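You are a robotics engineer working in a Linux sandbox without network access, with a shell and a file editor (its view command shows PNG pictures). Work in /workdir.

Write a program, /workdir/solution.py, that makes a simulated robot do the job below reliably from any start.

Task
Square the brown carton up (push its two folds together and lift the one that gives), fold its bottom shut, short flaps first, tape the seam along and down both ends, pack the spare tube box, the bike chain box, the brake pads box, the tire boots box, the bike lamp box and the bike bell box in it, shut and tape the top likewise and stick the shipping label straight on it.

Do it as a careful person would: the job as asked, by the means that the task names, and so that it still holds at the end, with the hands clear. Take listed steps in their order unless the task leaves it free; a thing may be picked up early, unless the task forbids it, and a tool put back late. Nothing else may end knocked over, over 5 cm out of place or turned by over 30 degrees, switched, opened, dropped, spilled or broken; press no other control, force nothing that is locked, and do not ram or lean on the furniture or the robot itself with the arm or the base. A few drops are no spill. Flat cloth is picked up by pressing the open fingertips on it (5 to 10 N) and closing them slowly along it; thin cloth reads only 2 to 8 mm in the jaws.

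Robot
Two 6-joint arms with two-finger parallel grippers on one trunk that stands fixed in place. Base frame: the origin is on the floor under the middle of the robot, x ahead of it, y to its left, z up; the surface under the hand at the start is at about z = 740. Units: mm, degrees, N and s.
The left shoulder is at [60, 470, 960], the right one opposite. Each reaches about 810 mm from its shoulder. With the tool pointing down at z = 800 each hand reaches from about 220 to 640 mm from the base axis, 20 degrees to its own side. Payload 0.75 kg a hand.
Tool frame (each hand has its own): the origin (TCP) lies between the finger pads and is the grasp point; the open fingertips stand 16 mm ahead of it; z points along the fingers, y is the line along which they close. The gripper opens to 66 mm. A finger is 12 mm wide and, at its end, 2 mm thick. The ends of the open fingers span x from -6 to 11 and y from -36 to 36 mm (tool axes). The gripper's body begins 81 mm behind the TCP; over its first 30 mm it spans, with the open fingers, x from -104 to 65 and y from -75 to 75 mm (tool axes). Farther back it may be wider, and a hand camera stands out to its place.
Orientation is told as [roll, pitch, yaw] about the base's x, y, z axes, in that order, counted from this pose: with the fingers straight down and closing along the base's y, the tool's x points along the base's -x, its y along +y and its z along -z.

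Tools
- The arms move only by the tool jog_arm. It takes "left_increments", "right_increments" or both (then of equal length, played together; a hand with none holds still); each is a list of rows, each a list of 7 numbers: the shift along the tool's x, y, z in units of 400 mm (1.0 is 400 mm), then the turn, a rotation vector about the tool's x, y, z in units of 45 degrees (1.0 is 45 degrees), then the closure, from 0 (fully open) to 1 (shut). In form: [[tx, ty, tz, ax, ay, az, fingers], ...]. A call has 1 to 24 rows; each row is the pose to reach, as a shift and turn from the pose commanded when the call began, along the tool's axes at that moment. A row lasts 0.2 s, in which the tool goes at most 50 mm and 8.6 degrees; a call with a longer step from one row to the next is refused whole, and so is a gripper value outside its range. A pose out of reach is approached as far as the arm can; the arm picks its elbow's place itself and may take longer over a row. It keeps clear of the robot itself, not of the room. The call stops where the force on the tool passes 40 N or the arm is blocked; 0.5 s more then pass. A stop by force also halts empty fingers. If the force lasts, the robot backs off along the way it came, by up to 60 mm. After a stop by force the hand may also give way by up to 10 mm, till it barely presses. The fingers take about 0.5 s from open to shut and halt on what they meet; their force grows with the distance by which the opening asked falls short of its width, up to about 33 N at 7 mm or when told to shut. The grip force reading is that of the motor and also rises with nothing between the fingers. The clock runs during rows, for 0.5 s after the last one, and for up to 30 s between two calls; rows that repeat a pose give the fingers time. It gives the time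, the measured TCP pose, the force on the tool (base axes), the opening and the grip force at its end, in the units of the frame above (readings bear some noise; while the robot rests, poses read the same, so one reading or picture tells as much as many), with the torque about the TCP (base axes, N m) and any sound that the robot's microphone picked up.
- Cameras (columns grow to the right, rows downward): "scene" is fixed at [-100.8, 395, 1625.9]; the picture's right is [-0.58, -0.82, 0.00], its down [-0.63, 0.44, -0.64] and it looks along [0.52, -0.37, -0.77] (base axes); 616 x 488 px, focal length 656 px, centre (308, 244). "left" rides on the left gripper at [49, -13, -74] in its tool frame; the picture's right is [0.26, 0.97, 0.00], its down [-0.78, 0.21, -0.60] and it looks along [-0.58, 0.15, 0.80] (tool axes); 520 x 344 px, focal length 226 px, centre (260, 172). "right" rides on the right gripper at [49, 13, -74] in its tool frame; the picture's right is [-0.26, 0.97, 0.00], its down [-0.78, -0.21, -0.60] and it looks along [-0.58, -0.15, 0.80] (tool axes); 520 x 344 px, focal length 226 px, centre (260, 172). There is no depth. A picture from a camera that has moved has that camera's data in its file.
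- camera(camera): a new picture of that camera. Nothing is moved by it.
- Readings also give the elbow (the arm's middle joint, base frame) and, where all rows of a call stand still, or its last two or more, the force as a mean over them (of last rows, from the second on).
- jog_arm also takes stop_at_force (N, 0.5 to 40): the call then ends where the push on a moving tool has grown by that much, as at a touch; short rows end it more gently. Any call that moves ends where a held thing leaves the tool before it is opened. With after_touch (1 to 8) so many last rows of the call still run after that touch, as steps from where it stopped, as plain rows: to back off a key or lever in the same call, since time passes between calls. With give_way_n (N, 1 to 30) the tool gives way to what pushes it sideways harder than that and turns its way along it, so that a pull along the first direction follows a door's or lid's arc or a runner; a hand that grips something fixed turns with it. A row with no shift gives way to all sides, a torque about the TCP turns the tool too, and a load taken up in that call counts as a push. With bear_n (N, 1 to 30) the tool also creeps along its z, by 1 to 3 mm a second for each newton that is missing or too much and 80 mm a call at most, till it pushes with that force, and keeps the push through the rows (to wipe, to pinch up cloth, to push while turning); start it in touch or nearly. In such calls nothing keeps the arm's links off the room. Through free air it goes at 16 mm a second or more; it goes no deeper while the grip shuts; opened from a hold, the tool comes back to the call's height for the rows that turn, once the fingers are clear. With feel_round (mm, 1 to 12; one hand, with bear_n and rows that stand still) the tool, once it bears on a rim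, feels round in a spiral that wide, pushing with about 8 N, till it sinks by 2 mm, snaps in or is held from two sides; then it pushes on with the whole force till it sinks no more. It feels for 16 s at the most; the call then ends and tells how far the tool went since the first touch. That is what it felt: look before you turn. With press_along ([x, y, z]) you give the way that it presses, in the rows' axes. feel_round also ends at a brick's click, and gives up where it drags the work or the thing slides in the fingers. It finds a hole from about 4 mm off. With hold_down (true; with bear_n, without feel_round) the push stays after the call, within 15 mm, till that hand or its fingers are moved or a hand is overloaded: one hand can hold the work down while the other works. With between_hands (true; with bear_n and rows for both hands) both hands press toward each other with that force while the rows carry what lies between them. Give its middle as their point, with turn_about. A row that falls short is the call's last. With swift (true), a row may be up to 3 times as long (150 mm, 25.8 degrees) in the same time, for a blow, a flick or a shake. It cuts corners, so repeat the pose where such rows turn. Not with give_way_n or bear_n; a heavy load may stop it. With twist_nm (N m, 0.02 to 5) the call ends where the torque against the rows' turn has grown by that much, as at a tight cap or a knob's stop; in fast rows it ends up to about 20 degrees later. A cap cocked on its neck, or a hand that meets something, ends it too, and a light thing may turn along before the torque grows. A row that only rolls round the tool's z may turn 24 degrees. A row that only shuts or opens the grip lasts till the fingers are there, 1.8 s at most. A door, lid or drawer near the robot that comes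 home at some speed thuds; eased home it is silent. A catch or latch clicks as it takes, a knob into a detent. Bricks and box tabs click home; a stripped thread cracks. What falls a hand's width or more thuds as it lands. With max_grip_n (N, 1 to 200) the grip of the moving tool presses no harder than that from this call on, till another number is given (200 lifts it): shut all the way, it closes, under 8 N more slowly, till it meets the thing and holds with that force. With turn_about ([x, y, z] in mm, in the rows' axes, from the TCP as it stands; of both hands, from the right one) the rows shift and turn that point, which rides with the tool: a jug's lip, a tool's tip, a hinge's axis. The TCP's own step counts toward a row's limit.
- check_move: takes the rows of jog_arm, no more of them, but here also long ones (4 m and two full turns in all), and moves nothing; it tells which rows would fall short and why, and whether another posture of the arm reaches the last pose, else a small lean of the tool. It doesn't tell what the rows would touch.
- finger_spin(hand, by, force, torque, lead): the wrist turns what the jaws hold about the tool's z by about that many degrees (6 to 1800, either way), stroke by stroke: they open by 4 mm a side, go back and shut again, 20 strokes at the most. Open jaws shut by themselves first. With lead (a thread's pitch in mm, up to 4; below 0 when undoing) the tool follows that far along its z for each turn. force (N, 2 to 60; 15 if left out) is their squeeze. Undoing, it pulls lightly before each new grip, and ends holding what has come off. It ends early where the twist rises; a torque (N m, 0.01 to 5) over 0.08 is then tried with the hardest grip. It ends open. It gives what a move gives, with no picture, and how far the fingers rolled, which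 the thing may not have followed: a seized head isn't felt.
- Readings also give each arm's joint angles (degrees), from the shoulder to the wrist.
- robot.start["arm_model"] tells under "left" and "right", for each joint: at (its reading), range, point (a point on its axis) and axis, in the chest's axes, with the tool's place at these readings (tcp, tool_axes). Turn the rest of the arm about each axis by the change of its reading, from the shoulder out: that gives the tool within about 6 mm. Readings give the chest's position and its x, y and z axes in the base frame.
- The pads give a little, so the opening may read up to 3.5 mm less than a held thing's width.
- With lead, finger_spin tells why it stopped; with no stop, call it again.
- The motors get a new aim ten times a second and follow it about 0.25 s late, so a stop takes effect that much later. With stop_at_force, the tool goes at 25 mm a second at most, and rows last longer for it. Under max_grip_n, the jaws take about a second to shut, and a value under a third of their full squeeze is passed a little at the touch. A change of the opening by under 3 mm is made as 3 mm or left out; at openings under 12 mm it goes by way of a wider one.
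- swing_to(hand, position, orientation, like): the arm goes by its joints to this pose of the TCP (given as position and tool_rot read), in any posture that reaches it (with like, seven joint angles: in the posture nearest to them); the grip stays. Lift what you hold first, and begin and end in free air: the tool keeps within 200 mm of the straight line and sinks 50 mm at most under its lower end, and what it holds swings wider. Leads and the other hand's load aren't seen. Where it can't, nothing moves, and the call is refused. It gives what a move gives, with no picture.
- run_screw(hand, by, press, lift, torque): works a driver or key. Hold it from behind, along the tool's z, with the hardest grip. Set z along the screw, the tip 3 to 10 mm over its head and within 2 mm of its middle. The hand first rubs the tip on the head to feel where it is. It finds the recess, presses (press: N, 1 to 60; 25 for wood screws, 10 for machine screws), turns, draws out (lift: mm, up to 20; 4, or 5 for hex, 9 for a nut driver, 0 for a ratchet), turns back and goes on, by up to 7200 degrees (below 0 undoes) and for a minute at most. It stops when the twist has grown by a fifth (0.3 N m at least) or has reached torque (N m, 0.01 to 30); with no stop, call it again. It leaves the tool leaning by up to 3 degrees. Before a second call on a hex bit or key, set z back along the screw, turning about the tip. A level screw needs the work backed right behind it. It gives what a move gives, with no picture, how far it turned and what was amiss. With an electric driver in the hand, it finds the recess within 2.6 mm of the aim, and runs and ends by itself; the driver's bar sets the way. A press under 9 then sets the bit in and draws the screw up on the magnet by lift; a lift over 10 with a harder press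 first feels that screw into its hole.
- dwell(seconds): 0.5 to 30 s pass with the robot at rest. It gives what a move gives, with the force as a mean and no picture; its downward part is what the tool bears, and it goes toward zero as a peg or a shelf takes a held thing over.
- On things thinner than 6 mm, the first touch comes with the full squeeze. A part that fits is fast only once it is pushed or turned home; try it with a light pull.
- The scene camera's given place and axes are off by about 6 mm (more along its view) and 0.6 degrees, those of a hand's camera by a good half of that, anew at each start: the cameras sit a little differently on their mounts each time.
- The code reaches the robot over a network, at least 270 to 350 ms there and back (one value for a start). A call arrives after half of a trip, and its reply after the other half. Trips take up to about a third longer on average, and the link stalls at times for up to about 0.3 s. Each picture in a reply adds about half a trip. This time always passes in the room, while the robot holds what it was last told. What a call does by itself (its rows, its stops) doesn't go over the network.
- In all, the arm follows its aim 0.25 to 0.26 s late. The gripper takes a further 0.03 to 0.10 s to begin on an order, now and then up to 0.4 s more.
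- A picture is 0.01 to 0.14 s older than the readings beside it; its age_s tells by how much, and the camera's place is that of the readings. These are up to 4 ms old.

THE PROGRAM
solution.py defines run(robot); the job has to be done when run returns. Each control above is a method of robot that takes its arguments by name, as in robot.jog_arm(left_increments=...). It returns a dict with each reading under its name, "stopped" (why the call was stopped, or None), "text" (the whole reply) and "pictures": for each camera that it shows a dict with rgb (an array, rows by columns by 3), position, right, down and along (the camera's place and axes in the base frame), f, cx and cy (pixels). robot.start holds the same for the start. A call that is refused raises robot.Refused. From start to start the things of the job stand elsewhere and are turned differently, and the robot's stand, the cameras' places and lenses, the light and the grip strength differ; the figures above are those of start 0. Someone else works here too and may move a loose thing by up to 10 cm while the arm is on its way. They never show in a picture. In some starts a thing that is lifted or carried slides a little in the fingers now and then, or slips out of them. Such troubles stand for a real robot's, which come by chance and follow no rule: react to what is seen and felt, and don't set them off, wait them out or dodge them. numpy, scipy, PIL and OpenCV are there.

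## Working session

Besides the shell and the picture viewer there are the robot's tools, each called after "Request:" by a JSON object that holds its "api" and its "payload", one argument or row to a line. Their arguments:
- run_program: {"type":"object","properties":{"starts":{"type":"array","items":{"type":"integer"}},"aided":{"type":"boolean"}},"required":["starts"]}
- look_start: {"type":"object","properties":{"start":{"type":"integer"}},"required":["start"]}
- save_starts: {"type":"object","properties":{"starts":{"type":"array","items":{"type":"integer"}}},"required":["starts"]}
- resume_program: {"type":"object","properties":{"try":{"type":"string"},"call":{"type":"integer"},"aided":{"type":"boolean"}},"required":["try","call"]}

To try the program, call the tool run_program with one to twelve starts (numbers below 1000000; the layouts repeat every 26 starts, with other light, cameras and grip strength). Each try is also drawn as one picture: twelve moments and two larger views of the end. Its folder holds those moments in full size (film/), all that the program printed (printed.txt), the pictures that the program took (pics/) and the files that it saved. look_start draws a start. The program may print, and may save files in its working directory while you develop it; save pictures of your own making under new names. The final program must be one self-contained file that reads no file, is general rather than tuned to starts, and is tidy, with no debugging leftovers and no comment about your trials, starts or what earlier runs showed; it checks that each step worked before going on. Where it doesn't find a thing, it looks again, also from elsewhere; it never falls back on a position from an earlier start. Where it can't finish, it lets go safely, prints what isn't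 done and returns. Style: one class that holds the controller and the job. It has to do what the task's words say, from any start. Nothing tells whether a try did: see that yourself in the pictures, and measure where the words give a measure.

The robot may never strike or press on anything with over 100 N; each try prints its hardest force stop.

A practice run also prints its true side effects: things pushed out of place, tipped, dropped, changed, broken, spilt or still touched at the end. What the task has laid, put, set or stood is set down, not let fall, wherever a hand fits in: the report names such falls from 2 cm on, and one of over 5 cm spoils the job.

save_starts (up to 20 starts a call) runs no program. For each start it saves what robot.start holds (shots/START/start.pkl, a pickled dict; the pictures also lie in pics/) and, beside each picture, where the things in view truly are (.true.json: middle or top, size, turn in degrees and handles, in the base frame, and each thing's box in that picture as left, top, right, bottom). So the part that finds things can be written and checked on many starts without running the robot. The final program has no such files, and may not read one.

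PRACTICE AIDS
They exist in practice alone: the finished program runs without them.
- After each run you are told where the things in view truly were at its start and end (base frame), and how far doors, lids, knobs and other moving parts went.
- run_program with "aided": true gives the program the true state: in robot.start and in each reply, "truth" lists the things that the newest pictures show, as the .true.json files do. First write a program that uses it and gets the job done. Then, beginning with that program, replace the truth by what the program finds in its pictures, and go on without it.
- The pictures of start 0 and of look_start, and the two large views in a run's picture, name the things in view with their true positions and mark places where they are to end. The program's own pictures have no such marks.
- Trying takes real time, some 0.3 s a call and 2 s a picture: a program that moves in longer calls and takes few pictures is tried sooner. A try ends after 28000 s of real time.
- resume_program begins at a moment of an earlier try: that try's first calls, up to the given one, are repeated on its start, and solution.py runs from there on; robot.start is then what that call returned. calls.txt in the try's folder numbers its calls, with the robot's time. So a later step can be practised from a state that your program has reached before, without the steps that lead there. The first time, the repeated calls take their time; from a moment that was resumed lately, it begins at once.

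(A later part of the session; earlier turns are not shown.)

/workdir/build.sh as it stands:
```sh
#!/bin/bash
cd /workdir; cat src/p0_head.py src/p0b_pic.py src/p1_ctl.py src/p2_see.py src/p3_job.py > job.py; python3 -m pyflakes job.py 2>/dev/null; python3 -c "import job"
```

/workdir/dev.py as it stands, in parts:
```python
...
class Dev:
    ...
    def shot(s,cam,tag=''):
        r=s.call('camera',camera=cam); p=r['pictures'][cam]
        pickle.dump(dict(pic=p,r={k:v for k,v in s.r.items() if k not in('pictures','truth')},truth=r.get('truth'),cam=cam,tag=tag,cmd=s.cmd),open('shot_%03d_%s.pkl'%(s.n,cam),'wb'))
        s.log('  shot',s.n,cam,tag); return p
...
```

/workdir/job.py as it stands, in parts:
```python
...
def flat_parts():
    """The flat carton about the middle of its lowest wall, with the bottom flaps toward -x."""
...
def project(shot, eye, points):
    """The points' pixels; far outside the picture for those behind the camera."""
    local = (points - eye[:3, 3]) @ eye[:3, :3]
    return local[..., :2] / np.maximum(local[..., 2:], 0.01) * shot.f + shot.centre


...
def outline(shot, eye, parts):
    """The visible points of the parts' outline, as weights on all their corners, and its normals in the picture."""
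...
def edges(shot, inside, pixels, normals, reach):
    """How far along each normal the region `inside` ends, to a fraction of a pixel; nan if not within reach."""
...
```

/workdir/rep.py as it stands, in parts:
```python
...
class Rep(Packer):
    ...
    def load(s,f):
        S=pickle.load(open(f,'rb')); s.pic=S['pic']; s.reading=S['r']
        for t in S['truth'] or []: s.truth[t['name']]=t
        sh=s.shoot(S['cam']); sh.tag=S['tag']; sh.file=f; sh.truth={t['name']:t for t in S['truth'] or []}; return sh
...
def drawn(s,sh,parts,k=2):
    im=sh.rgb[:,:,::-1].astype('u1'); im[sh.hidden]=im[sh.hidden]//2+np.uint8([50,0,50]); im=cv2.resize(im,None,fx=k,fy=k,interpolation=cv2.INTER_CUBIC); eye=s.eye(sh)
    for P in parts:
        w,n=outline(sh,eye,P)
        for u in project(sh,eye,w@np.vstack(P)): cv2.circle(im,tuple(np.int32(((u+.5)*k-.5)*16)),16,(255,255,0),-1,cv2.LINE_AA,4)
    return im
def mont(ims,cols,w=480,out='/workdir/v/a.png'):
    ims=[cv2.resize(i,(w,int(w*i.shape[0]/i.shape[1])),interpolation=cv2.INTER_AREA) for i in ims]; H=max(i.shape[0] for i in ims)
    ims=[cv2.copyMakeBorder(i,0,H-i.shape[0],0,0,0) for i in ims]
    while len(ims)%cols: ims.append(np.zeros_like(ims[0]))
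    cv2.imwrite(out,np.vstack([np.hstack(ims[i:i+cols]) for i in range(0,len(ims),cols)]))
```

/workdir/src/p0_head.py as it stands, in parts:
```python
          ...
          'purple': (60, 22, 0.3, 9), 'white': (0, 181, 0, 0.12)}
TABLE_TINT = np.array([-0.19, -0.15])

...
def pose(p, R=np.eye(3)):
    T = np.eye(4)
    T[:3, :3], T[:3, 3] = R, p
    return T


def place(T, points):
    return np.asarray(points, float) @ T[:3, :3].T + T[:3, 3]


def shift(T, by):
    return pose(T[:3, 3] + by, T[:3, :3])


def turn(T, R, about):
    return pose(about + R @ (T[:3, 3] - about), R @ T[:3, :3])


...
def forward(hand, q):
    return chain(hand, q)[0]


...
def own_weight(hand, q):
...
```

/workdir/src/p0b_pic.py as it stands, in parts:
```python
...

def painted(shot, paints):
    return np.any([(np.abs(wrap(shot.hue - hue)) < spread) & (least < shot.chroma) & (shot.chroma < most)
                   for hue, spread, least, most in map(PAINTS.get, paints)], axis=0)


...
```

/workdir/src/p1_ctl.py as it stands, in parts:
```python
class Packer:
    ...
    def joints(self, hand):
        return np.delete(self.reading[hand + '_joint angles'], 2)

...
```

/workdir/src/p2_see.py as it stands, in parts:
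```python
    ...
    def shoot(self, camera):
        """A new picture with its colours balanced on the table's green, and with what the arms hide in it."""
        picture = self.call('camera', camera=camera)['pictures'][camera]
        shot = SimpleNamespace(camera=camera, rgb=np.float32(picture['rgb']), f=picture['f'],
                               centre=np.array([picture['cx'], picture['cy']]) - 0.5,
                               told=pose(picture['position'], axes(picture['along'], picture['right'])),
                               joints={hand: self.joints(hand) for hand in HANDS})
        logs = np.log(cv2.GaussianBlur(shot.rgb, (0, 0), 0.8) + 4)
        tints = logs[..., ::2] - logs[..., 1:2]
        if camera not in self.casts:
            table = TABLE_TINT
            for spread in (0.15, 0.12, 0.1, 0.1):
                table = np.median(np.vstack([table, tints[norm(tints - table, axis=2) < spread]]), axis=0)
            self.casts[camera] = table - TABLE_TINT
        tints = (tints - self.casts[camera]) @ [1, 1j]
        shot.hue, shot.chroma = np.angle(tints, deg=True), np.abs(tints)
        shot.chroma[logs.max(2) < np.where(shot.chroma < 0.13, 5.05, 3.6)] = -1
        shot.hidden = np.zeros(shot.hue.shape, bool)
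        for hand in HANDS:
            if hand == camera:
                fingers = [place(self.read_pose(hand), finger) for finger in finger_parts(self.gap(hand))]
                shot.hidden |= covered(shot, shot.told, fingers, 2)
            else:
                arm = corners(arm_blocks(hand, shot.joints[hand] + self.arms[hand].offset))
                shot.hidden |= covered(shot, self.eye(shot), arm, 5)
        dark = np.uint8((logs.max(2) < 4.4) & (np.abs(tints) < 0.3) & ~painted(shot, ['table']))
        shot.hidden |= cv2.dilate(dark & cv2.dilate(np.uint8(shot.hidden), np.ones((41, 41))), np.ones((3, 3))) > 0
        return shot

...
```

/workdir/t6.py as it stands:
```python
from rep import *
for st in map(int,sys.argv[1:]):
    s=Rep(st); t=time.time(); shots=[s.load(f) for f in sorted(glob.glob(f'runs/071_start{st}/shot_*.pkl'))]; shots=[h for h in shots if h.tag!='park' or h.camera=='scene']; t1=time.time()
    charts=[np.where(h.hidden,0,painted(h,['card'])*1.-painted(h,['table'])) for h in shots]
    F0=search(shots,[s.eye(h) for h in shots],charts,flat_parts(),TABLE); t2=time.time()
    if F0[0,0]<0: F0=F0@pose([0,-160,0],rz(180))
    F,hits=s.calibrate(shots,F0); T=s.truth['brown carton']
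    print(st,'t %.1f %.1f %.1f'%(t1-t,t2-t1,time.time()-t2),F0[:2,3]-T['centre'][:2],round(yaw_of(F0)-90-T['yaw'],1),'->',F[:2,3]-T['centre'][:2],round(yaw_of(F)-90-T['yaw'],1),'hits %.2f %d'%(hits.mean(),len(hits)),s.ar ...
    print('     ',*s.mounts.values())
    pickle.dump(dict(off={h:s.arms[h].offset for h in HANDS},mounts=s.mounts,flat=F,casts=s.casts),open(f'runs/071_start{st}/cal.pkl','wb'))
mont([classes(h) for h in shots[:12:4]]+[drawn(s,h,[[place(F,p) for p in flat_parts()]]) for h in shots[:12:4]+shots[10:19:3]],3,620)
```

View /workdir/v/a.png

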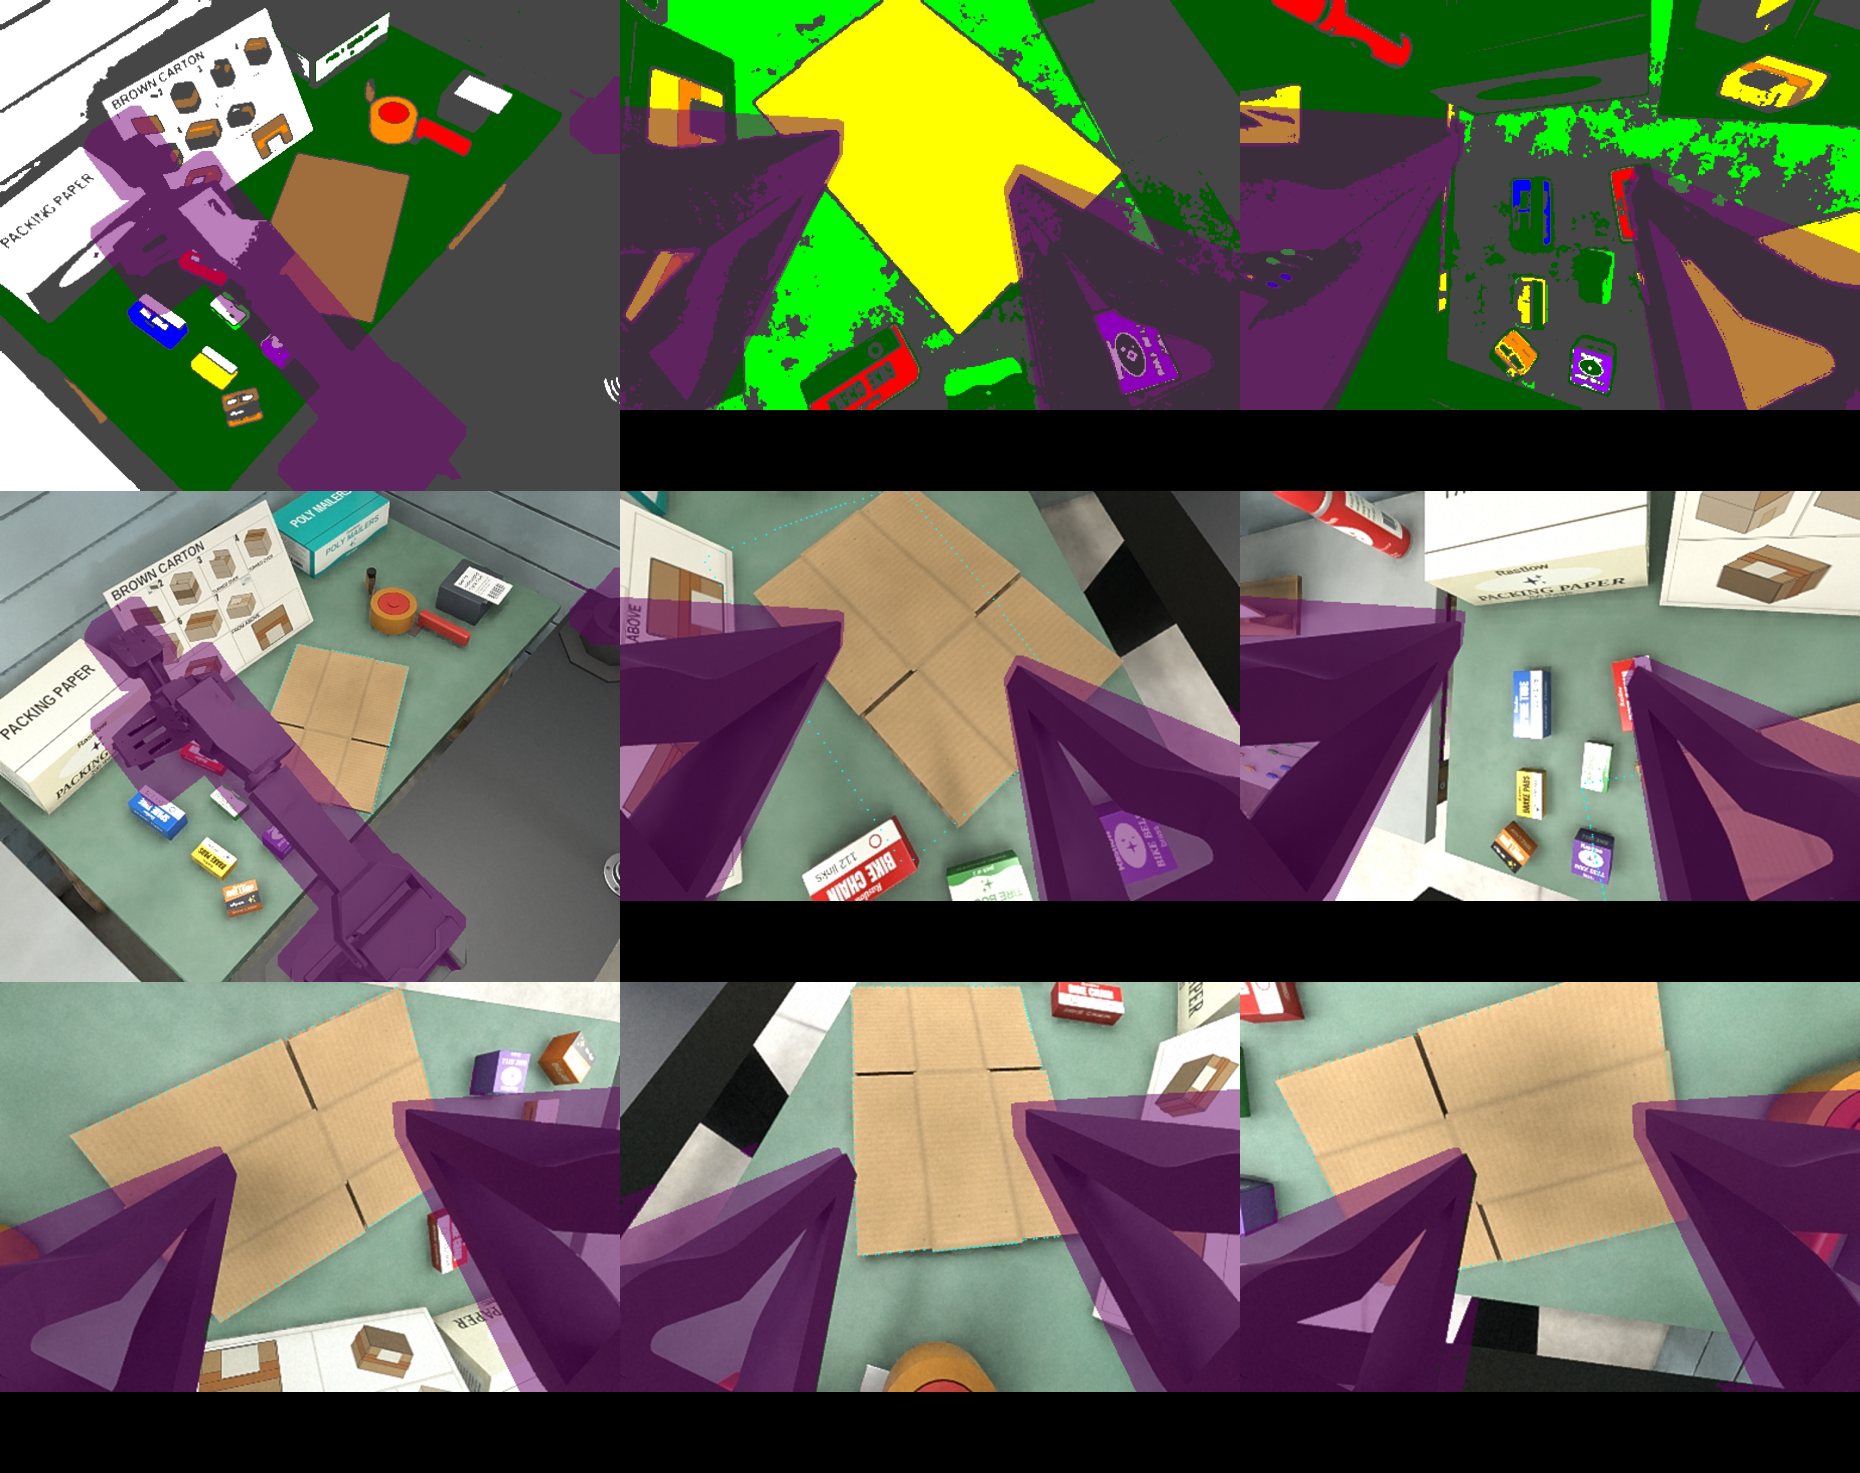

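```bash
cd /workdir && python3 - <<'P'
s=open('src/p2_see.py').read()
a=s.index("        if camera not in self.casts:"); b=s.index("        shot.hue, shot.chroma")
s=s[:a]+'''        self.casts[camera] = self.casts.get(camera, 0) + cast_votes(tints)
        cast = CASTS[list(np.unravel_index(self.casts[camera].argmax(), self.casts[camera].shape))]
        tints = (tints - cast) @ [1, 1j]
'''+s[b:]
s=s.replace("dark = np.uint8((logs.max(2) < 4.4) & (np.abs(tints) < 0.3) & ~painted(shot, ['table']))","dark = np.uint8(logs.max(2) < 4.1)")
s=s.replace("np.ones((41, 41))","np.ones((21, 21))").replace("on the table's green","on table and card")
open('src/p2_see.py','w').write(s)
s=open('src/p0b_pic.py').read()
s=s.replace('''def painted(''','''def cast_votes(tints):
    """For each colour cast, how well it explains a picture that shows both table and card."""
    bins = np.r_[CASTS, CASTS[-1] + 0.01] - 0.005
    counts = [np.histogram2d(*(tints[::2, ::2].reshape(-1, 2) - known).T, bins)[0] for known in (TABLE_TINT, CARD_TINT)]
    return np.sqrt(np.prod([cv2.GaussianBlur(count, (0, 0), 1.5) for count in counts], axis=0))


def painted(''',1)
open('src/p0b_pic.py','w').write(s)
s=open('src/p0_head.py').read()
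s=s.replace("TABLE_TINT = np.array([-0.19, -0.15])","TABLE_TINT, CARD_TINT, CASTS = (-0.19, -0.15), (0.19, -0.33), np.linspace(-0.2, 0.2, 41)")
open('src/p0_head.py','w').write(s)
P
./build.sh; python3 t6.py 3 5 7 8 9 12 20 21
```

```text
3 t 0.5 0.4 0.8 [-0.6  2.6] 0.5 -> [-1.9 -0.6] 0.0 hits 0.80 1823 [-0.2  0.3 -0.2  0.8  0.4 -1.4] [ 0.3  0.4 -0.4 -1.   0.9  3.8]
      [ 0.6 -1.2 -4.4 -0.5  0.2  0.1] [ 1.  -1.5 -0.5  0.4 -0.  -0. ] [-1.7  0.8 -3.5 -0.1 -0.5  0.2]
5 t 0.5 0.4 0.8 [ -5.1 -17.8] -3.1 -> [-4.9  4. ] 0.3 hits 0.81 1660 [ 1.1  0.5 -0.2 -4.6  1.8 -1.5] [ 3.   0.6 -0.6 -5.4 -1.1  0.4]
      [ 0.9 -0.5  1.3  0.  -0.1 -0.1] [ 1.9  1.6  3.  -0.  -0.1 -0.1] [ 4.3  3.2  4.7  0.8  0.5 -0.8]
7 t 0.4 0.4 0.8 [ 10.1 -13.9] -0.2 -> [ 9.7 -0.5] -0.5 hits 0.67 1701 [-0.2 -0.  -0.1  0.8 -2.7  2.1] [-0.2  0.1 -0.3  0.  -1.7 -1.5]
      [ 0.2 -5.6  5.2 -0.  -0.  -0. ] [ 2.1  2.3 -2.9 -0.  -0.1 -0.1] [ 0.  -0.7  0.3 -0.   0.2  0.3]
8 t 0.4 0.4 0.8 [ -7.2 -20.6] 1.8 -> [-4.   4.6] 0.8 hits 0.84 1761 [-0.4  0.2  0.  -0.7  2.  -2.6] [ 0.3  0.2 -0.5  1.5  0.1 -4.3]
      [ 1.  -2.4 -1.1  0.  -0.2 -0.2] [ 0.3  1.7 -0.1  0.1 -0.3 -0.3] [ 0.2  0.   4.7  0.4 -0.2 -0.4]
9 t 0.5 0.4 0.8 [10.5  4.6] 1.8 -> [ 0.5 -0.6] -0.1 hits 0.83 1666 [-1.1  0.1 -0.4  2.8  0.9 -1. ] [ 1.3  0.5 -0.2 -3.6 -0.8 -1.6]
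      [ 2.1  1.4 -0.4  0.2  0.2  0.1] [ 0.6 -2.7  4.3 -0.2 -0.1 -0.1] [ 1.3 -1.  12.5 -0.5  0.7 -0. ]
12 t 0.5 0.4 0.8 [-3.4 -6.7] 2.6 -> [1.6 1.2] 0.2 hits 0.88 1783 [ 0.8  0.1  0.2 -2.4 -1.2  1.9] [ 0.4  0.1  0.2 -1.  -1.5 -1.4]
      [-1.8 -2.  -0.2  0.5  0.2  0.2] [ 1.3 -1.7  1.8 -0.   0.  -0. ] [ -2.7   0.8 -12.9  -0.4   0.   -0.3]
20 t 0.5 0.4 0.8 [0.9 1.9] 0.9 -> [ 2.8 -3.3] -0.5 hits 0.83 1761 [ 0.3  0.2 -0.2  0.9 -2.2 -2.8] [-0.5 -0.1  0.1 -0.2  0.5  2.6]
      [ 1.9 -3.8  3.4 -0.1 -0.1 -0.1] [-0.1  1.4 -0.4  0.7  0.   0. ] [0.9 4.2 7.9 0.4 0.  0.5]
21 t 0.4 0.4 0.8 [4.4 4.6] 0.3 -> [-0.6  1.1] 0.1 hits 0.90 1832 [-1.3  0.  -0.1  2.7  1.4  3.4] [-1.5 -0.3  0.5  4.  -0.5 -3.8]
      [-2.1  4.4 -1.   0.5 -0.  -0. ] [-1.7  0.8  6.4  0.1  0.   0. ] [-5.1  0.  -1.2 -0.2  0.5 -0.3]
```

```bash
cd /workdir && cat >> rep.py <<'P'
def survey(st,run='071'):
    s=Rep(st); C=pickle.load(open(f'/workdir/runs/{run}_start{st}/cal.pkl','rb')); s.mounts=C['mounts']; s.casts=C['casts']; s.flat=C['flat']
    for h in HANDS: s.arms[h].offset=C['off'][h]
    shots=[s.load(f) for f in sorted(glob.glob(f'/workdir/runs/{run}_start{st}/shot_*.pkl'))]
    return s,[h for h in shots if h.tag!='park' or h.camera=='scene']
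P
cat > t7.py <<'P'
from rep import *
rows=[]
for st in (3,5,7,8,9,12,20,21):
    s,shots=survey(st); P=[place(s.flat,p) for p in flat_parts()]; out=[]
    for k,h in enumerate(shots):
        eye=s.eye(h); w,n=outline(h,eye,P)
        if not len(w): out.append('-'); continue
        pts=w@np.vstack(P); off=edges(h,~painted(h,['table']),project(h,eye,pts),n,5); ok=~np.isnan(off)
        out.append('%.1f/%.1f'%(np.nanmean(off),np.nanstd(off)))
        L=place(inv(s.flat),pts); d=norm(pts-eye[:3,3],axis=1)
        if h.camera!='scene': rows+=[(*l,o) for l,o in zip(L[ok],off[ok])]
    print(st,*out)
R=np.array(rows)
key=[('x%d'%np.sign(x),round(abs(x)),round(y/80),round(z/2)*2) if abs(x)>127 else ('y',round(y),int(np.sign(x))*(abs(x)>51),round(z)) for x,y,z,o in R]
import collections
D=collections.defaultdict(list)
for k,r in zip(key,R): D[k].append(r[3])
for k in sorted(D):
    if len(D[k])>60: print(k,len(D[k]),'%.2f %.2f'%(np.median(D[k]),np.std(D[k])),end=' | ')
s,shots=survey(7); P=[place(s.flat,p) for p in flat_parts()]
mont([drawn(s,shots[k],[P],3) for k in (2,3,11,15)],2,950)
P
python3 t7.py
```

```text
3 -0.2/0.6 0.3/0.6 -0.1/0.6 -0.2/0.8 -0.0/0.7 -0.3/0.7 -0.1/0.8 -0.1/0.7 -0.5/1.2 -0.7/1.0 -0.0/0.4 -0.0/0.4 -0.4/0.7 0.0/0.5 -0.1/0.8 -0.1/0.7 -0.2/1.0 0.0/0.5 -0.3/0.6 -0.2/0.6
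5 -0.1/0.7 0.4/0.9 -0.2/0.6 -0.3/0.7 -0.3/1.3 0.4/0.4 0.0/0.4 -0.4/0.7 - -1.3/1.2 0.0/0.5 -0.1/0.4 -0.2/0.7 -0.0/0.6 0.2/0.6 -0.2/0.7 -0.6/1.2 -0.3/0.2 -0.1/0.5 0.0/0.8
7 0.0/0.2 0.0/0.3 -0.2/0.6 -0.3/0.9 0.1/0.5 -0.2/0.4 0.1/0.2 0.0/0.4 -0.1/0.7 -0.6/0.8 -0.1/0.7 -0.1/0.8 -0.1/0.5 0.1/0.5 -0.0/0.5 0.1/0.8 -0.2/0.4 -0.1/0.3 -0.7/0.5 0.0/0.2
8 -0.1/0.7 0.0/0.7 -0.1/0.5 -0.2/0.9 -0.1/0.7 0.1/0.3 -0.0/0.7 -0.0/0.5 0.2/0.7 -0.6/0.9 -0.3/0.8 -0.1/0.7 -0.3/0.8 0.1/0.6 -0.4/1.0 0.2/0.8 -0.1/0.6 -0.3/2.2 -0.9/0.8 -0.1/0.7
9 -0.0/0.5 -0.2/0.7 -0.4/0.6 0.1/0.4 0.1/0.7 -0.4/0.7 -0.0/0.6 0.1/0.6 -1.2/1.6 -0.7/0.8 -0.2/0.4 0.1/0.6 0.1/0.9 0.1/0.5 0.0/0.3 0.2/0.5 -0.3/0.4 -0.4/1.1 -0.5/0.8 -0.0/0.5
12 -0.1/0.6 0.2/0.8 -0.3/0.6 -0.2/0.6 0.1/0.6 -0.4/0.7 -0.2/0.7 -0.2/0.4 -0.5/0.5 -0.3/0.9 0.1/0.5 -0.5/0.7 -0.5/0.7 0.1/0.5 -0.4/0.7 -0.2/0.7 0.3/0.6 0.3/0.2 0.0/0.6 -0.1/0.5
20 0.0/0.5 0.0/0.6 0.1/0.4 -0.1/0.7 -0.4/1.1 -0.0/0.4 -0.1/0.6 -0.0/0.7 -0.4/1.3 -1.4/1.1 -0.4/0.7 -0.0/0.6 -0.1/1.0 0.1/0.8 -0.1/0.7 -0.2/0.8 -0.5/0.8 0.1/1.1 -0.4/0.7 0.1/0.5
21 -0.1/0.7 0.0/0.5 -0.1/0.7 -0.5/0.8 0.1/0.7 -0.4/0.8 0.0/0.5 -0.4/1.1 -1.8/0.0 -0.8/0.8 0.1/0.4 -0.3/0.5 -0.3/0.5 0.1/0.3 -0.3/0.6 -0.1/0.5 0.1/0.7 0.0/0.5 -0.1/0.5 -0.1/0.6
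('x-1', 128, -2, 2) 129 -0.55 0.83 | ('x-1', 128, 0, 12) 64 0.17 0.70 | ('x-1', 131, -3, 8) 190 -0.04 0.45 | ('x-1', 131, -3, 12) 205 0.42 0.44 | ('x-1', 131, -2, 8) 260 -0.01 0.40 | ('x-1', 131, -2, 12) 290 0.42 0.36 | ('x-1', 131, -1, 0) 244 0.03 1.32 | ('x-1', 131, -1, 12) 274 0.46 0.37 | ('x-1', 131, 0, 0) 275 0.01 0.74 | ('x-1', 131, 0, 4) 203 0.04 0.83 | ('x-1', 131, 1, 0) 140 -0.23 0.83 | ('x-1', 131, 1, 4) 128 0.03 0.72 | ('x1', 127, 0, 10) 177 0.03 0.28 | ('x1', 127, 0, 12) 102 -0.01 0.73 | ('x1', 127, 1, 8) 115 0.09 0.32 | ('x1', 128, 0, 10) 282 0.04 0.28 | ('x1', 128, 0, 12) 160 -0.00 0.69 | ('x1', 128, 1, 8) 235 0.06 0.26 | ('x1', 131, -3, 12) 466 0.16 0.39 | ('x1', 131, -2, 12) 681 0.18 0.32 | ('x1', 131, -1, 12) 572 0.21 0.32 | ('x1', 131, 0, 4) 237 -0.11 0.92 | ('x1', 131, 1, 4) 286 0.00 0.95 | ('y', -276, np.int64(0), 6) 188 -0.05 0.56 | ('y', -276, np.int64(0), 9) 218 0.33 0.27 | ('y', -276, np.int64(0), 12) 663 -0.11 0.38 | ('y', -275, np.int64(0), 12) 129 -0.09 0.35 | ('y', -273, np.int64(-1), 6) 94 -1.09 0.66 | ('y', -273, np.int64(-1), 9) 77 -0.45 0.54 | ('y', -273, np.int64(-1), 12) 316 -0.33 0.55 | ('y', -273, np.int64(1), 6) 105 -0.95 0.76 | ('y', -273, np.int64(1), 9) 98 -0.52 0.33 | ('y', -273, np.int64(1), 12) 352 -0.46 0.48 | ('y', 113, np.int64(-1), 0) 108 -1.34 0.85 | ('y', 113, np.int64(-1), 6) 271 -0.20 0.61 | ('y', 113, np.int64(1), 0) 157 -1.48 0.56 | ('y', 113, np.int64(1), 3) 79 -0.61 0.38 | ('y', 113, np.int64(1), 6) 320 -0.45 0.56 | ('y', 115, np.int64(0), 0) 134 -0.10 0.71 | ('y', 115, np.int64(0), 6) 258 -0.06 0.80 | ('y', 116, np.int64(0), 0) 291 -0.46 0.81 | ('y', 116, np.int64(0), 3) 140 0.33 0.53 | ('y', 116, np.int64(0), 6) 578 -0.04 0.63 | 
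```

View /workdir/v/a.png

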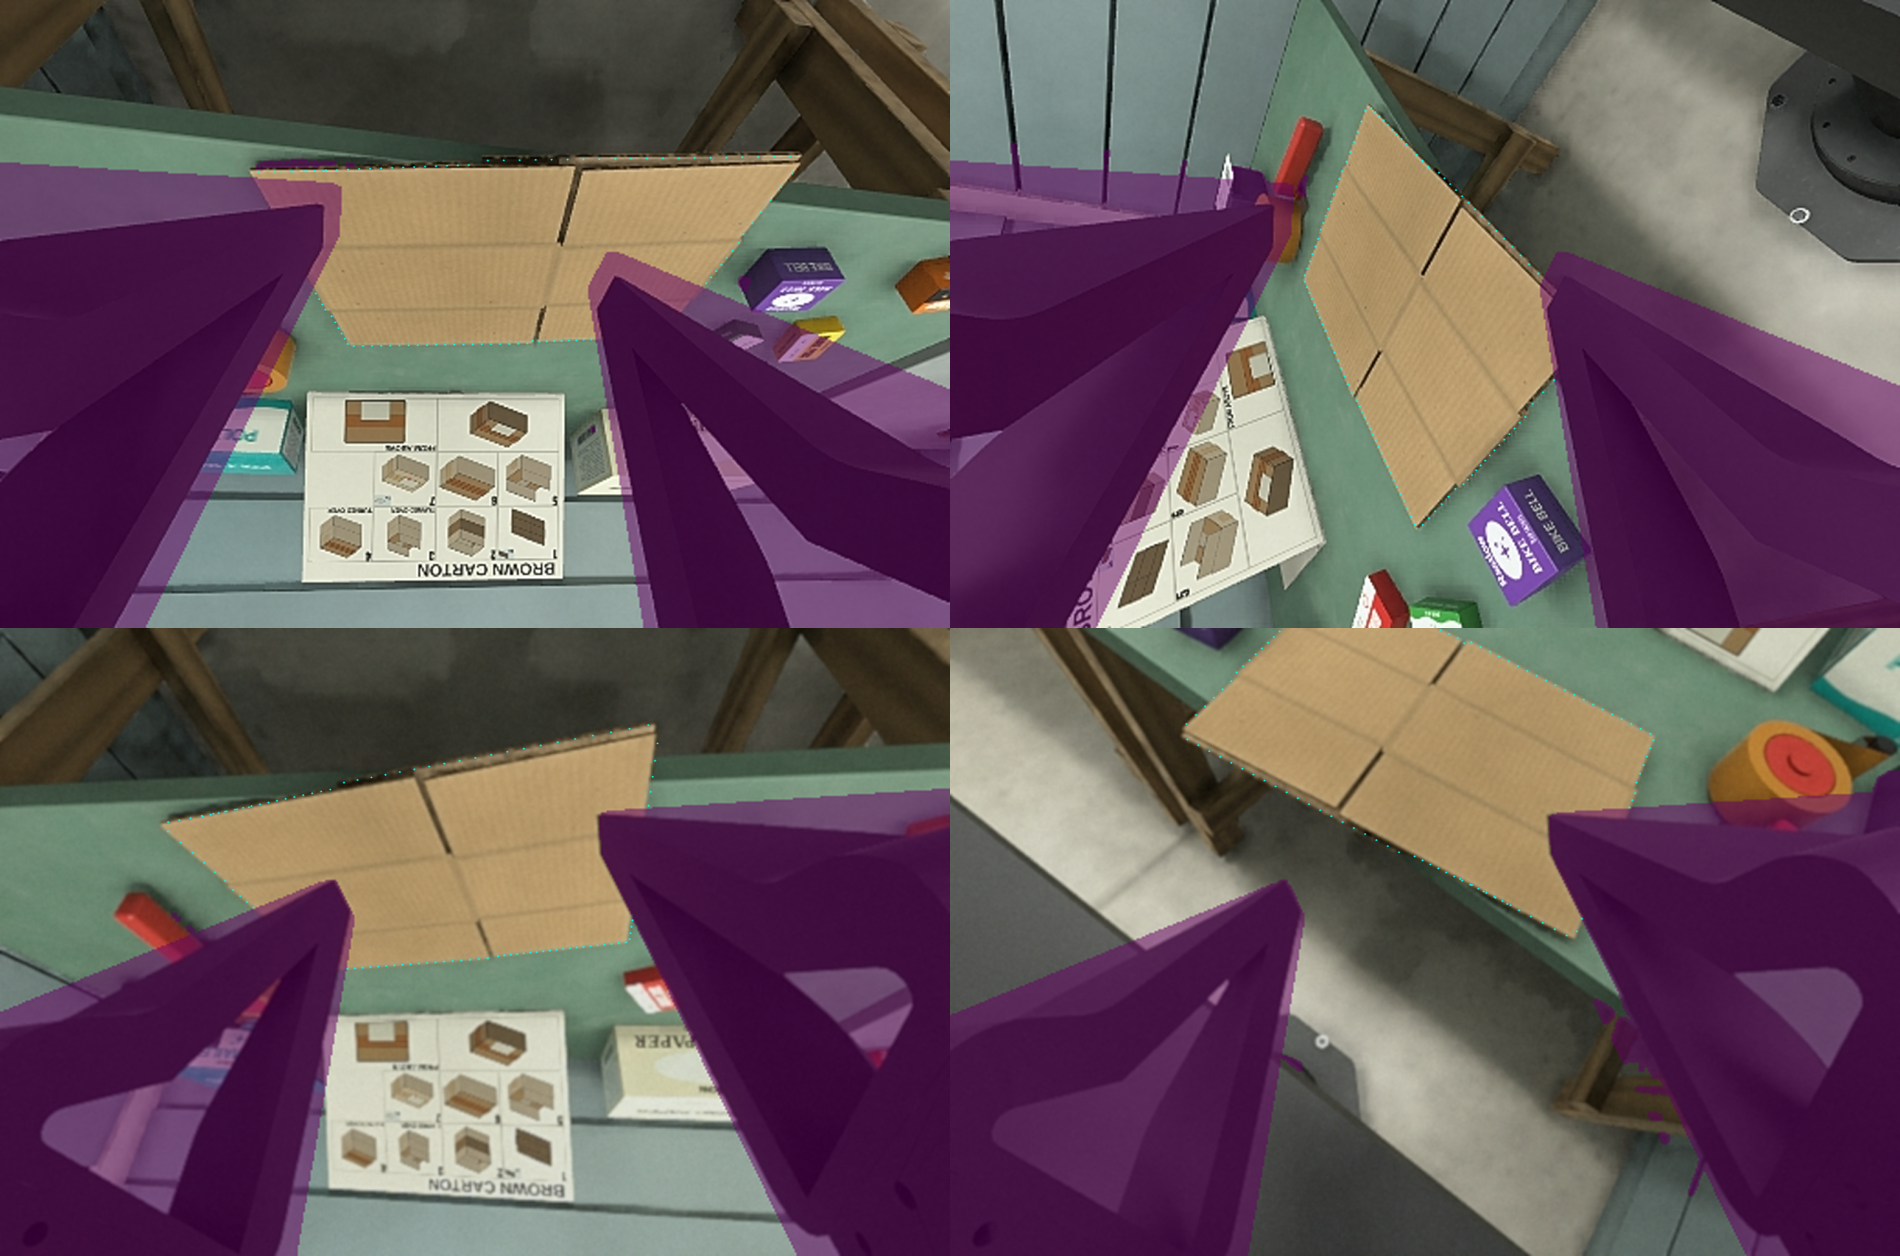

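```bash
cd /workdir && cat > t8.py <<'P'
from rep import *
np.set_printoptions(precision=2)
def parts_of(g):
    parts=[]
    for (a, b), (low, high), reach in (((115, -115), (1.9, 1.9), 131+g[0]), ((115, -45), (4.9+g[5], 10.5+g[4]), 127.5+g[1]),((-45, -275), (10.5+g[4], 10.5+g[4]), 131+g[0]), ((-115, -275), (1.9, 7.5+g[4]), 127.5+g[1])):
        for x, inset in ((WALL / 2, -0.5+g[2]), (reach, 2+g[3])):
            parts.append(np.array([[side * x, y, z + face] for side in (1, -1) for face in (1.5, -1.5) for y, z in ((a - inset, low), (b + inset, high))]))
    return np.vstack(parts)
D=[]
for st in (3,5,7,8,9,12,20,21):
    s,shots=survey(st); P=[place(s.flat,p) for p in flat_parts()]; L=[]
    for h in shots:
        if h.camera=='scene': continue
        eye=s.eye(h); w,n=outline(h,eye,P)
        if not len(w): continue
        pts=w@np.vstack(P); px=project(h,eye,pts); off=edges(h,~painted(h,['table']),px,n,4); ok=~np.isnan(off)&(pts[:,2]>741.5)
        q=h.joints[h.camera]; h.G=own_weight(h.camera,q); h.rel=inv(forward(h.camera,q))@h.told
        L.append((h,w[ok],n[ok],((px*n).sum(1)+off)[ok]))
    T=s.truth['brown carton']; D.append((st,s,L,pose([*T['centre'][:2],740],rz(T['yaw']+90))))
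sp=np.array([.4,.4,.3]+[1,.4,.4,2.5,1.5,3.5]*2+[2,2,2,.3,.3,.3]*2)
def res(d,x,g):
    st,s,L,F=d; P=place(F@pose([x[0],x[1],0],rz(x[2])),parts_of(g)); R=[]
    for h,w,n,at in L:
        k=h.camera=='right'; m=x[15+6*k:21+6*k]
        eye=forward(h.camera,h.joints[h.camera]+x[3+6*k:9+6*k]+g[10:16]*h.G+g[16:22]*np.tanh(h.G/.05))@h.rel@pose(m[:3],rot(m[3:]))
        u=project(h,eye,w@P)-h.centre; u=u*(1+g[7]/100+g[8]/100*(u**2).sum(1,keepdims=True)/226**2)+h.centre+g[9]
        R.append((u*n).sum(1)-at+g[6])
    return np.concatenate(R)
def solve(gs,sp,g0=np.zeros(22)):
    g=g0.copy(); X_=np.zeros((len(D),27)); N=22+27*len(D)
    for it in range(5):
        H=np.diag(np.r_[1/gs**2,np.tile(1/sp**2,len(D))]); b=H@np.r_[g-g0,X_.ravel()]; rs=[]
        for i,d in enumerate(D):
            r=res(d,X_[i],g); rs.append(r)
            J=np.array([(res(d,X_[i],g+e*.01)-r) if gs[j]>1e-3 else r*0 for j,e in enumerate(np.eye(22))]+[res(d,X_[i]+e*.01,g)-r for e in np.eye(27)]).T/.01
            W=J.T/(1+(r/.5)**2); ix=np.r_[0:22,22+27*i:49+27*i]; H[np.ix_(ix,ix)]+=W@J; b[ix]+=W@r
        st=-np.linalg.solve(H,b); g+=st[:22]; X_+=st[22:].reshape(-1,27)
    return g,X_,np.median(np.abs(np.concatenate(rs)))
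for name,idx in (('none',[]),('geo',range(7)),('geo+lens',range(10)),('geo+grav',[*range(7),*range(10,16)]),('geo+lash',[*range(7),*range(16,22)]),('all',range(22))):
    gs=np.full(22,1e-4); gs[list(idx)]=1
    g,X_,m=solve(gs,sp); print(name,'%.3f'%m,g[list(idx)],'mount rms',np.sqrt((X_[:,15:].reshape(-1,6)**2).mean(0)))
    _,X2,m=solve(np.full(22,1e-4),np.r_[50,50,20,sp[3:]],g); print('    free: %.3f'%m,X2[:,:3].round(1).tolist())
P
python3 t8.py
```

```text
none 0.336 [] mount rms [1.44 2.09 2.73 0.28 0.15 0.13]
    free: 0.294 [[-2.0, -0.1, 0.0], [-2.3, 5.9, 0.3], [9.1, -1.5, -0.5], [-1.5, 6.0, 0.7], [-0.1, -0.2, -0.0], [1.4, 1.4, 0.2], [0.4, -3.6, -0.5], [-1.4, 1.2, 0.2]]
geo 0.252 [ 0.79  0.31 -0.24  0.73  1.6   1.06 -0.28] mount rms [1.29 2.11 2.76 0.26 0.14 0.13]
    free: 0.212 [[-2.0, -0.3, -0.0], [-2.7, 5.9, 0.4], [8.5, -1.6, -0.5], [-1.4, 5.8, 0.8], [0.2, 0.1, -0.2], [1.6, 1.5, 0.2], [0.4, -4.5, -0.5], [-0.9, 1.1, 0.2]]
geo+lens 0.248 [ 1.    0.52 -0.53  0.44  1.52  0.99 -0.44  0.57 -0.18  0.02] mount rms [1.34 2.06 2.72 0.27 0.14 0.12]
    free: 0.209 [[-1.9, -0.4, -0.0], [-2.4, 5.5, 0.4], [8.4, -1.7, -0.5], [-1.4, 5.7, 0.7], [0.2, 0.0, -0.2], [1.6, 1.4, 0.2], [0.5, -4.5, -0.5], [-1.0, 1.1, 0.1]]
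geo+grav 0.245 [ 1.21  0.83 -0.65  0.31  1.01  0.47 -0.57  0.   -0.   -0.04  0.17  0.22 -0.58] mount rms [1.35 2.13 2.83 0.27 0.14 0.13]
    free: 0.202 [[-1.7, -0.6, -0.0], [-2.5, 5.8, 0.4], [8.5, -1.8, -0.5], [-1.0, 5.5, 0.7], [0.6, 0.3, -0.2], [2.0, 1.5, 0.1], [0.7, -4.8, -0.5], [-0.3, 1.0, 0.2]]
geo+lash 0.250 [ 0.9   0.41 -0.29  0.68  1.42  0.95 -0.36  0.    0.04 -0.07  0.02  0.03  0.01] mount rms [1.32 2.18 2.76 0.26 0.14 0.13]
    free: 0.210 [[-2.1, -0.3, -0.0], [-2.8, 6.0, 0.4], [8.3, -1.6, -0.5], [-1.5, 5.9, 0.8], [0.1, 0.1, -0.2], [1.6, 1.5, 0.2], [0.4, -4.4, -0.4], [-0.9, 1.2, 0.2]]
all 0.237 [ 1.74  1.35 -1.23 -0.25  0.76  0.3  -0.95  0.71 -0.06 -0.06  0.   -0.   -0.05  0.48  0.19  0.08  0.    0.05  0.13 -0.05  0.04 -0.02] mount rms [1.43 2.1  2.57 0.32 0.14 0.12]
    free: 0.199 [[-1.9, -0.6, -0.0], [-2.5, 5.5, 0.4], [8.0, -1.9, -0.5], [-1.1, 5.5, 0.7], [0.4, 0.2, -0.2], [1.6, 1.3, 0.1], [0.6, -4.9, -0.5], [-0.6, 1.0, 0.1]]
```

```bash
cd /workdir && cat > t9.py <<'P'
exec(open('t8.py').read().split("sp=np.array")[0])
g=[0.79,0.31,-0.24,0.73,1.6,1.06,-0.28]; P0=parts_of(g)
def res(d,x,mode):
    st,s,L,F=d; P=place(F@pose([x[0],x[1],x[39]],rz(x[2])),P0); R=[]
    for h,w,n,at in L:
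        k=h.camera=='right'; m=x[15+6*k:21+6*k]; e=x[27+6*k:33+6*k]; q=h.joints[h.camera]
        dq={'gain':e*(q-[45,25,90,-40,40,-30])/57,'grav':e*h.G/[1,8,4,.7,.7,.1],'lash':e*np.tanh(h.G/.05),'sin':e*np.sin(np.radians(q)),'cos':e*np.cos(np.radians(q))}.get(mode,0)
        eye=forward(h.camera,q+x[3+6*k:9+6*k]+dq)@h.rel@pose(m[:3],rot(m[3:]))
        if mode=='base': eye=shift(turn(eye,rot(e[3:]),np.array([60,470-940*k,960])),e[:3]*10)
        R.append((project(h,eye,w@P)*n).sum(1)-at+g[6])
    return np.concatenate(R)
def solve(d,sp,mode):
    x=np.zeros(40)
    for it in range(9):
        r=res(d,x,mode); J=np.array([res(d,x+e*.01,mode)-r for e in np.eye(40)]).T/.01
        W=J.T/(1+(r/max(.5,10/2**it))**2); x-=np.linalg.solve(W@J+np.diag(1/sp**2)/4,W@r+x/sp**2/4)
    return x,np.median(abs(r)),np.sqrt(np.diag(inv(W@J+np.diag(1/sp**2)/4)))*.4
for mode in ('none','gain','grav','lash','sin','cos','base'):
    for free in (1,):
        sp=np.array([50,50,20]+[1,.4,.4,2.5,1.5,3.5]*2+[2,2,2,.3,.3,.3]*2+[1]*12+[.01])
        O=[solve(d,sp,mode) for d in D]; print(mode,np.array([o[1] for o in O]),[o[0][:2].round(1).tolist() for o in O],O[2][2][:3])
        if mode in('gain','base'):
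            for o in O[1:4]: print('      ',o[0][27:39])
P
python3 t9.py
```

```text
none [0.18 0.25 0.2  0.19 0.18 0.2  0.19 0.23] [[-2.0, -0.2], [-2.9, 6.1], [8.5, -1.8], [-1.6, 5.7], [0.2, 0.1], [1.6, 1.5], [0.5, -4.7], [-0.9, 1.2]] [0.15 0.14 0.03]
gain [0.15 0.21 0.15 0.18 0.16 0.17 0.16 0.19] [[-0.6, 0.9], [1.6, 4.7], [10.0, -1.6], [-1.0, 7.6], [0.6, -0.3], [3.4, 2.0], [1.6, -4.4], [-1.9, 2.1]] [0.32 0.41 0.04]
       [ 0.08  0.01  0.29 -0.07  0.25  0.01 -0.13 -0.09  0.24 -0.03  0.11 -0.02]
       [-0.06 -0.03  0.04 -0.01  0.06  0.06 -0.06 -0.03  0.05 -0.04 -0.03 -0.01]
       [ 0.08  0.04  0.04 -0.02  0.11  0.05 -0.06 -0.33 -0.09  0.03 -0.03  0.01]
grav [0.14 0.21 0.16 0.18 0.16 0.16 0.15 0.19] [[-1.3, -0.7], [-1.4, 5.6], [9.3, -1.9], [-0.5, 6.9], [0.4, 0.2], [2.4, 0.4], [2.1, -4.6], [-1.5, 0.3]] [0.24 0.28 0.03]
lash [0.16 0.23 0.18 0.18 0.17 0.19 0.17 0.19] [[-1.9, -0.1], [-2.6, 5.7], [8.8, -1.8], [-1.1, 5.7], [0.2, 0.3], [1.5, 1.1], [1.2, -5.1], [-1.0, 0.7]] [0.16 0.15 0.03]
sin [0.15 0.21 0.16 0.19 0.17 0.16 0.16 0.19] [[-0.2, 0.8], [0.8, 5.4], [9.6, -1.0], [-0.1, 7.5], [1.3, -0.0], [2.9, 1.9], [2.2, -4.4], [-1.5, 1.6]] [0.29 0.38 0.04]
cos [0.17 0.21 0.17 0.17 0.17 0.17 0.16 0.17] [[-0.9, 0.7], [0.9, 6.5], [10.1, -2.0], [-0.9, 7.4], [1.0, -0.5], [3.2, 2.5], [1.3, -4.4], [-2.1, 2.7]] [0.34 0.44 0.04]
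base [0.14 0.2  0.15 0.17 0.15 0.14 0.15 0.14] [[-1.8, -1.0], [0.8, 2.5], [9.4, -2.6], [-1.6, 5.5], [2.4, -3.3], [3.2, 2.4], [0.0, -3.8], [-2.3, 1.3]] [5.61 6.8  0.52]
       [ 0.27 -0.41 -0.05  0.05 -0.15 -0.46 -0.35  0.52  0.17 -0.5   0.17  1.04]
       [-0.03 -0.11 -0.22 -0.32 -0.22  0.13 -0.02  0.12 -0.07 -0.2   0.03 -0.15]
       [ 0.09  0.06 -0.04 -0.1  -0.11  0.11 -0.09 -0.06 -0.25  0.15  0.46  0.04]
```

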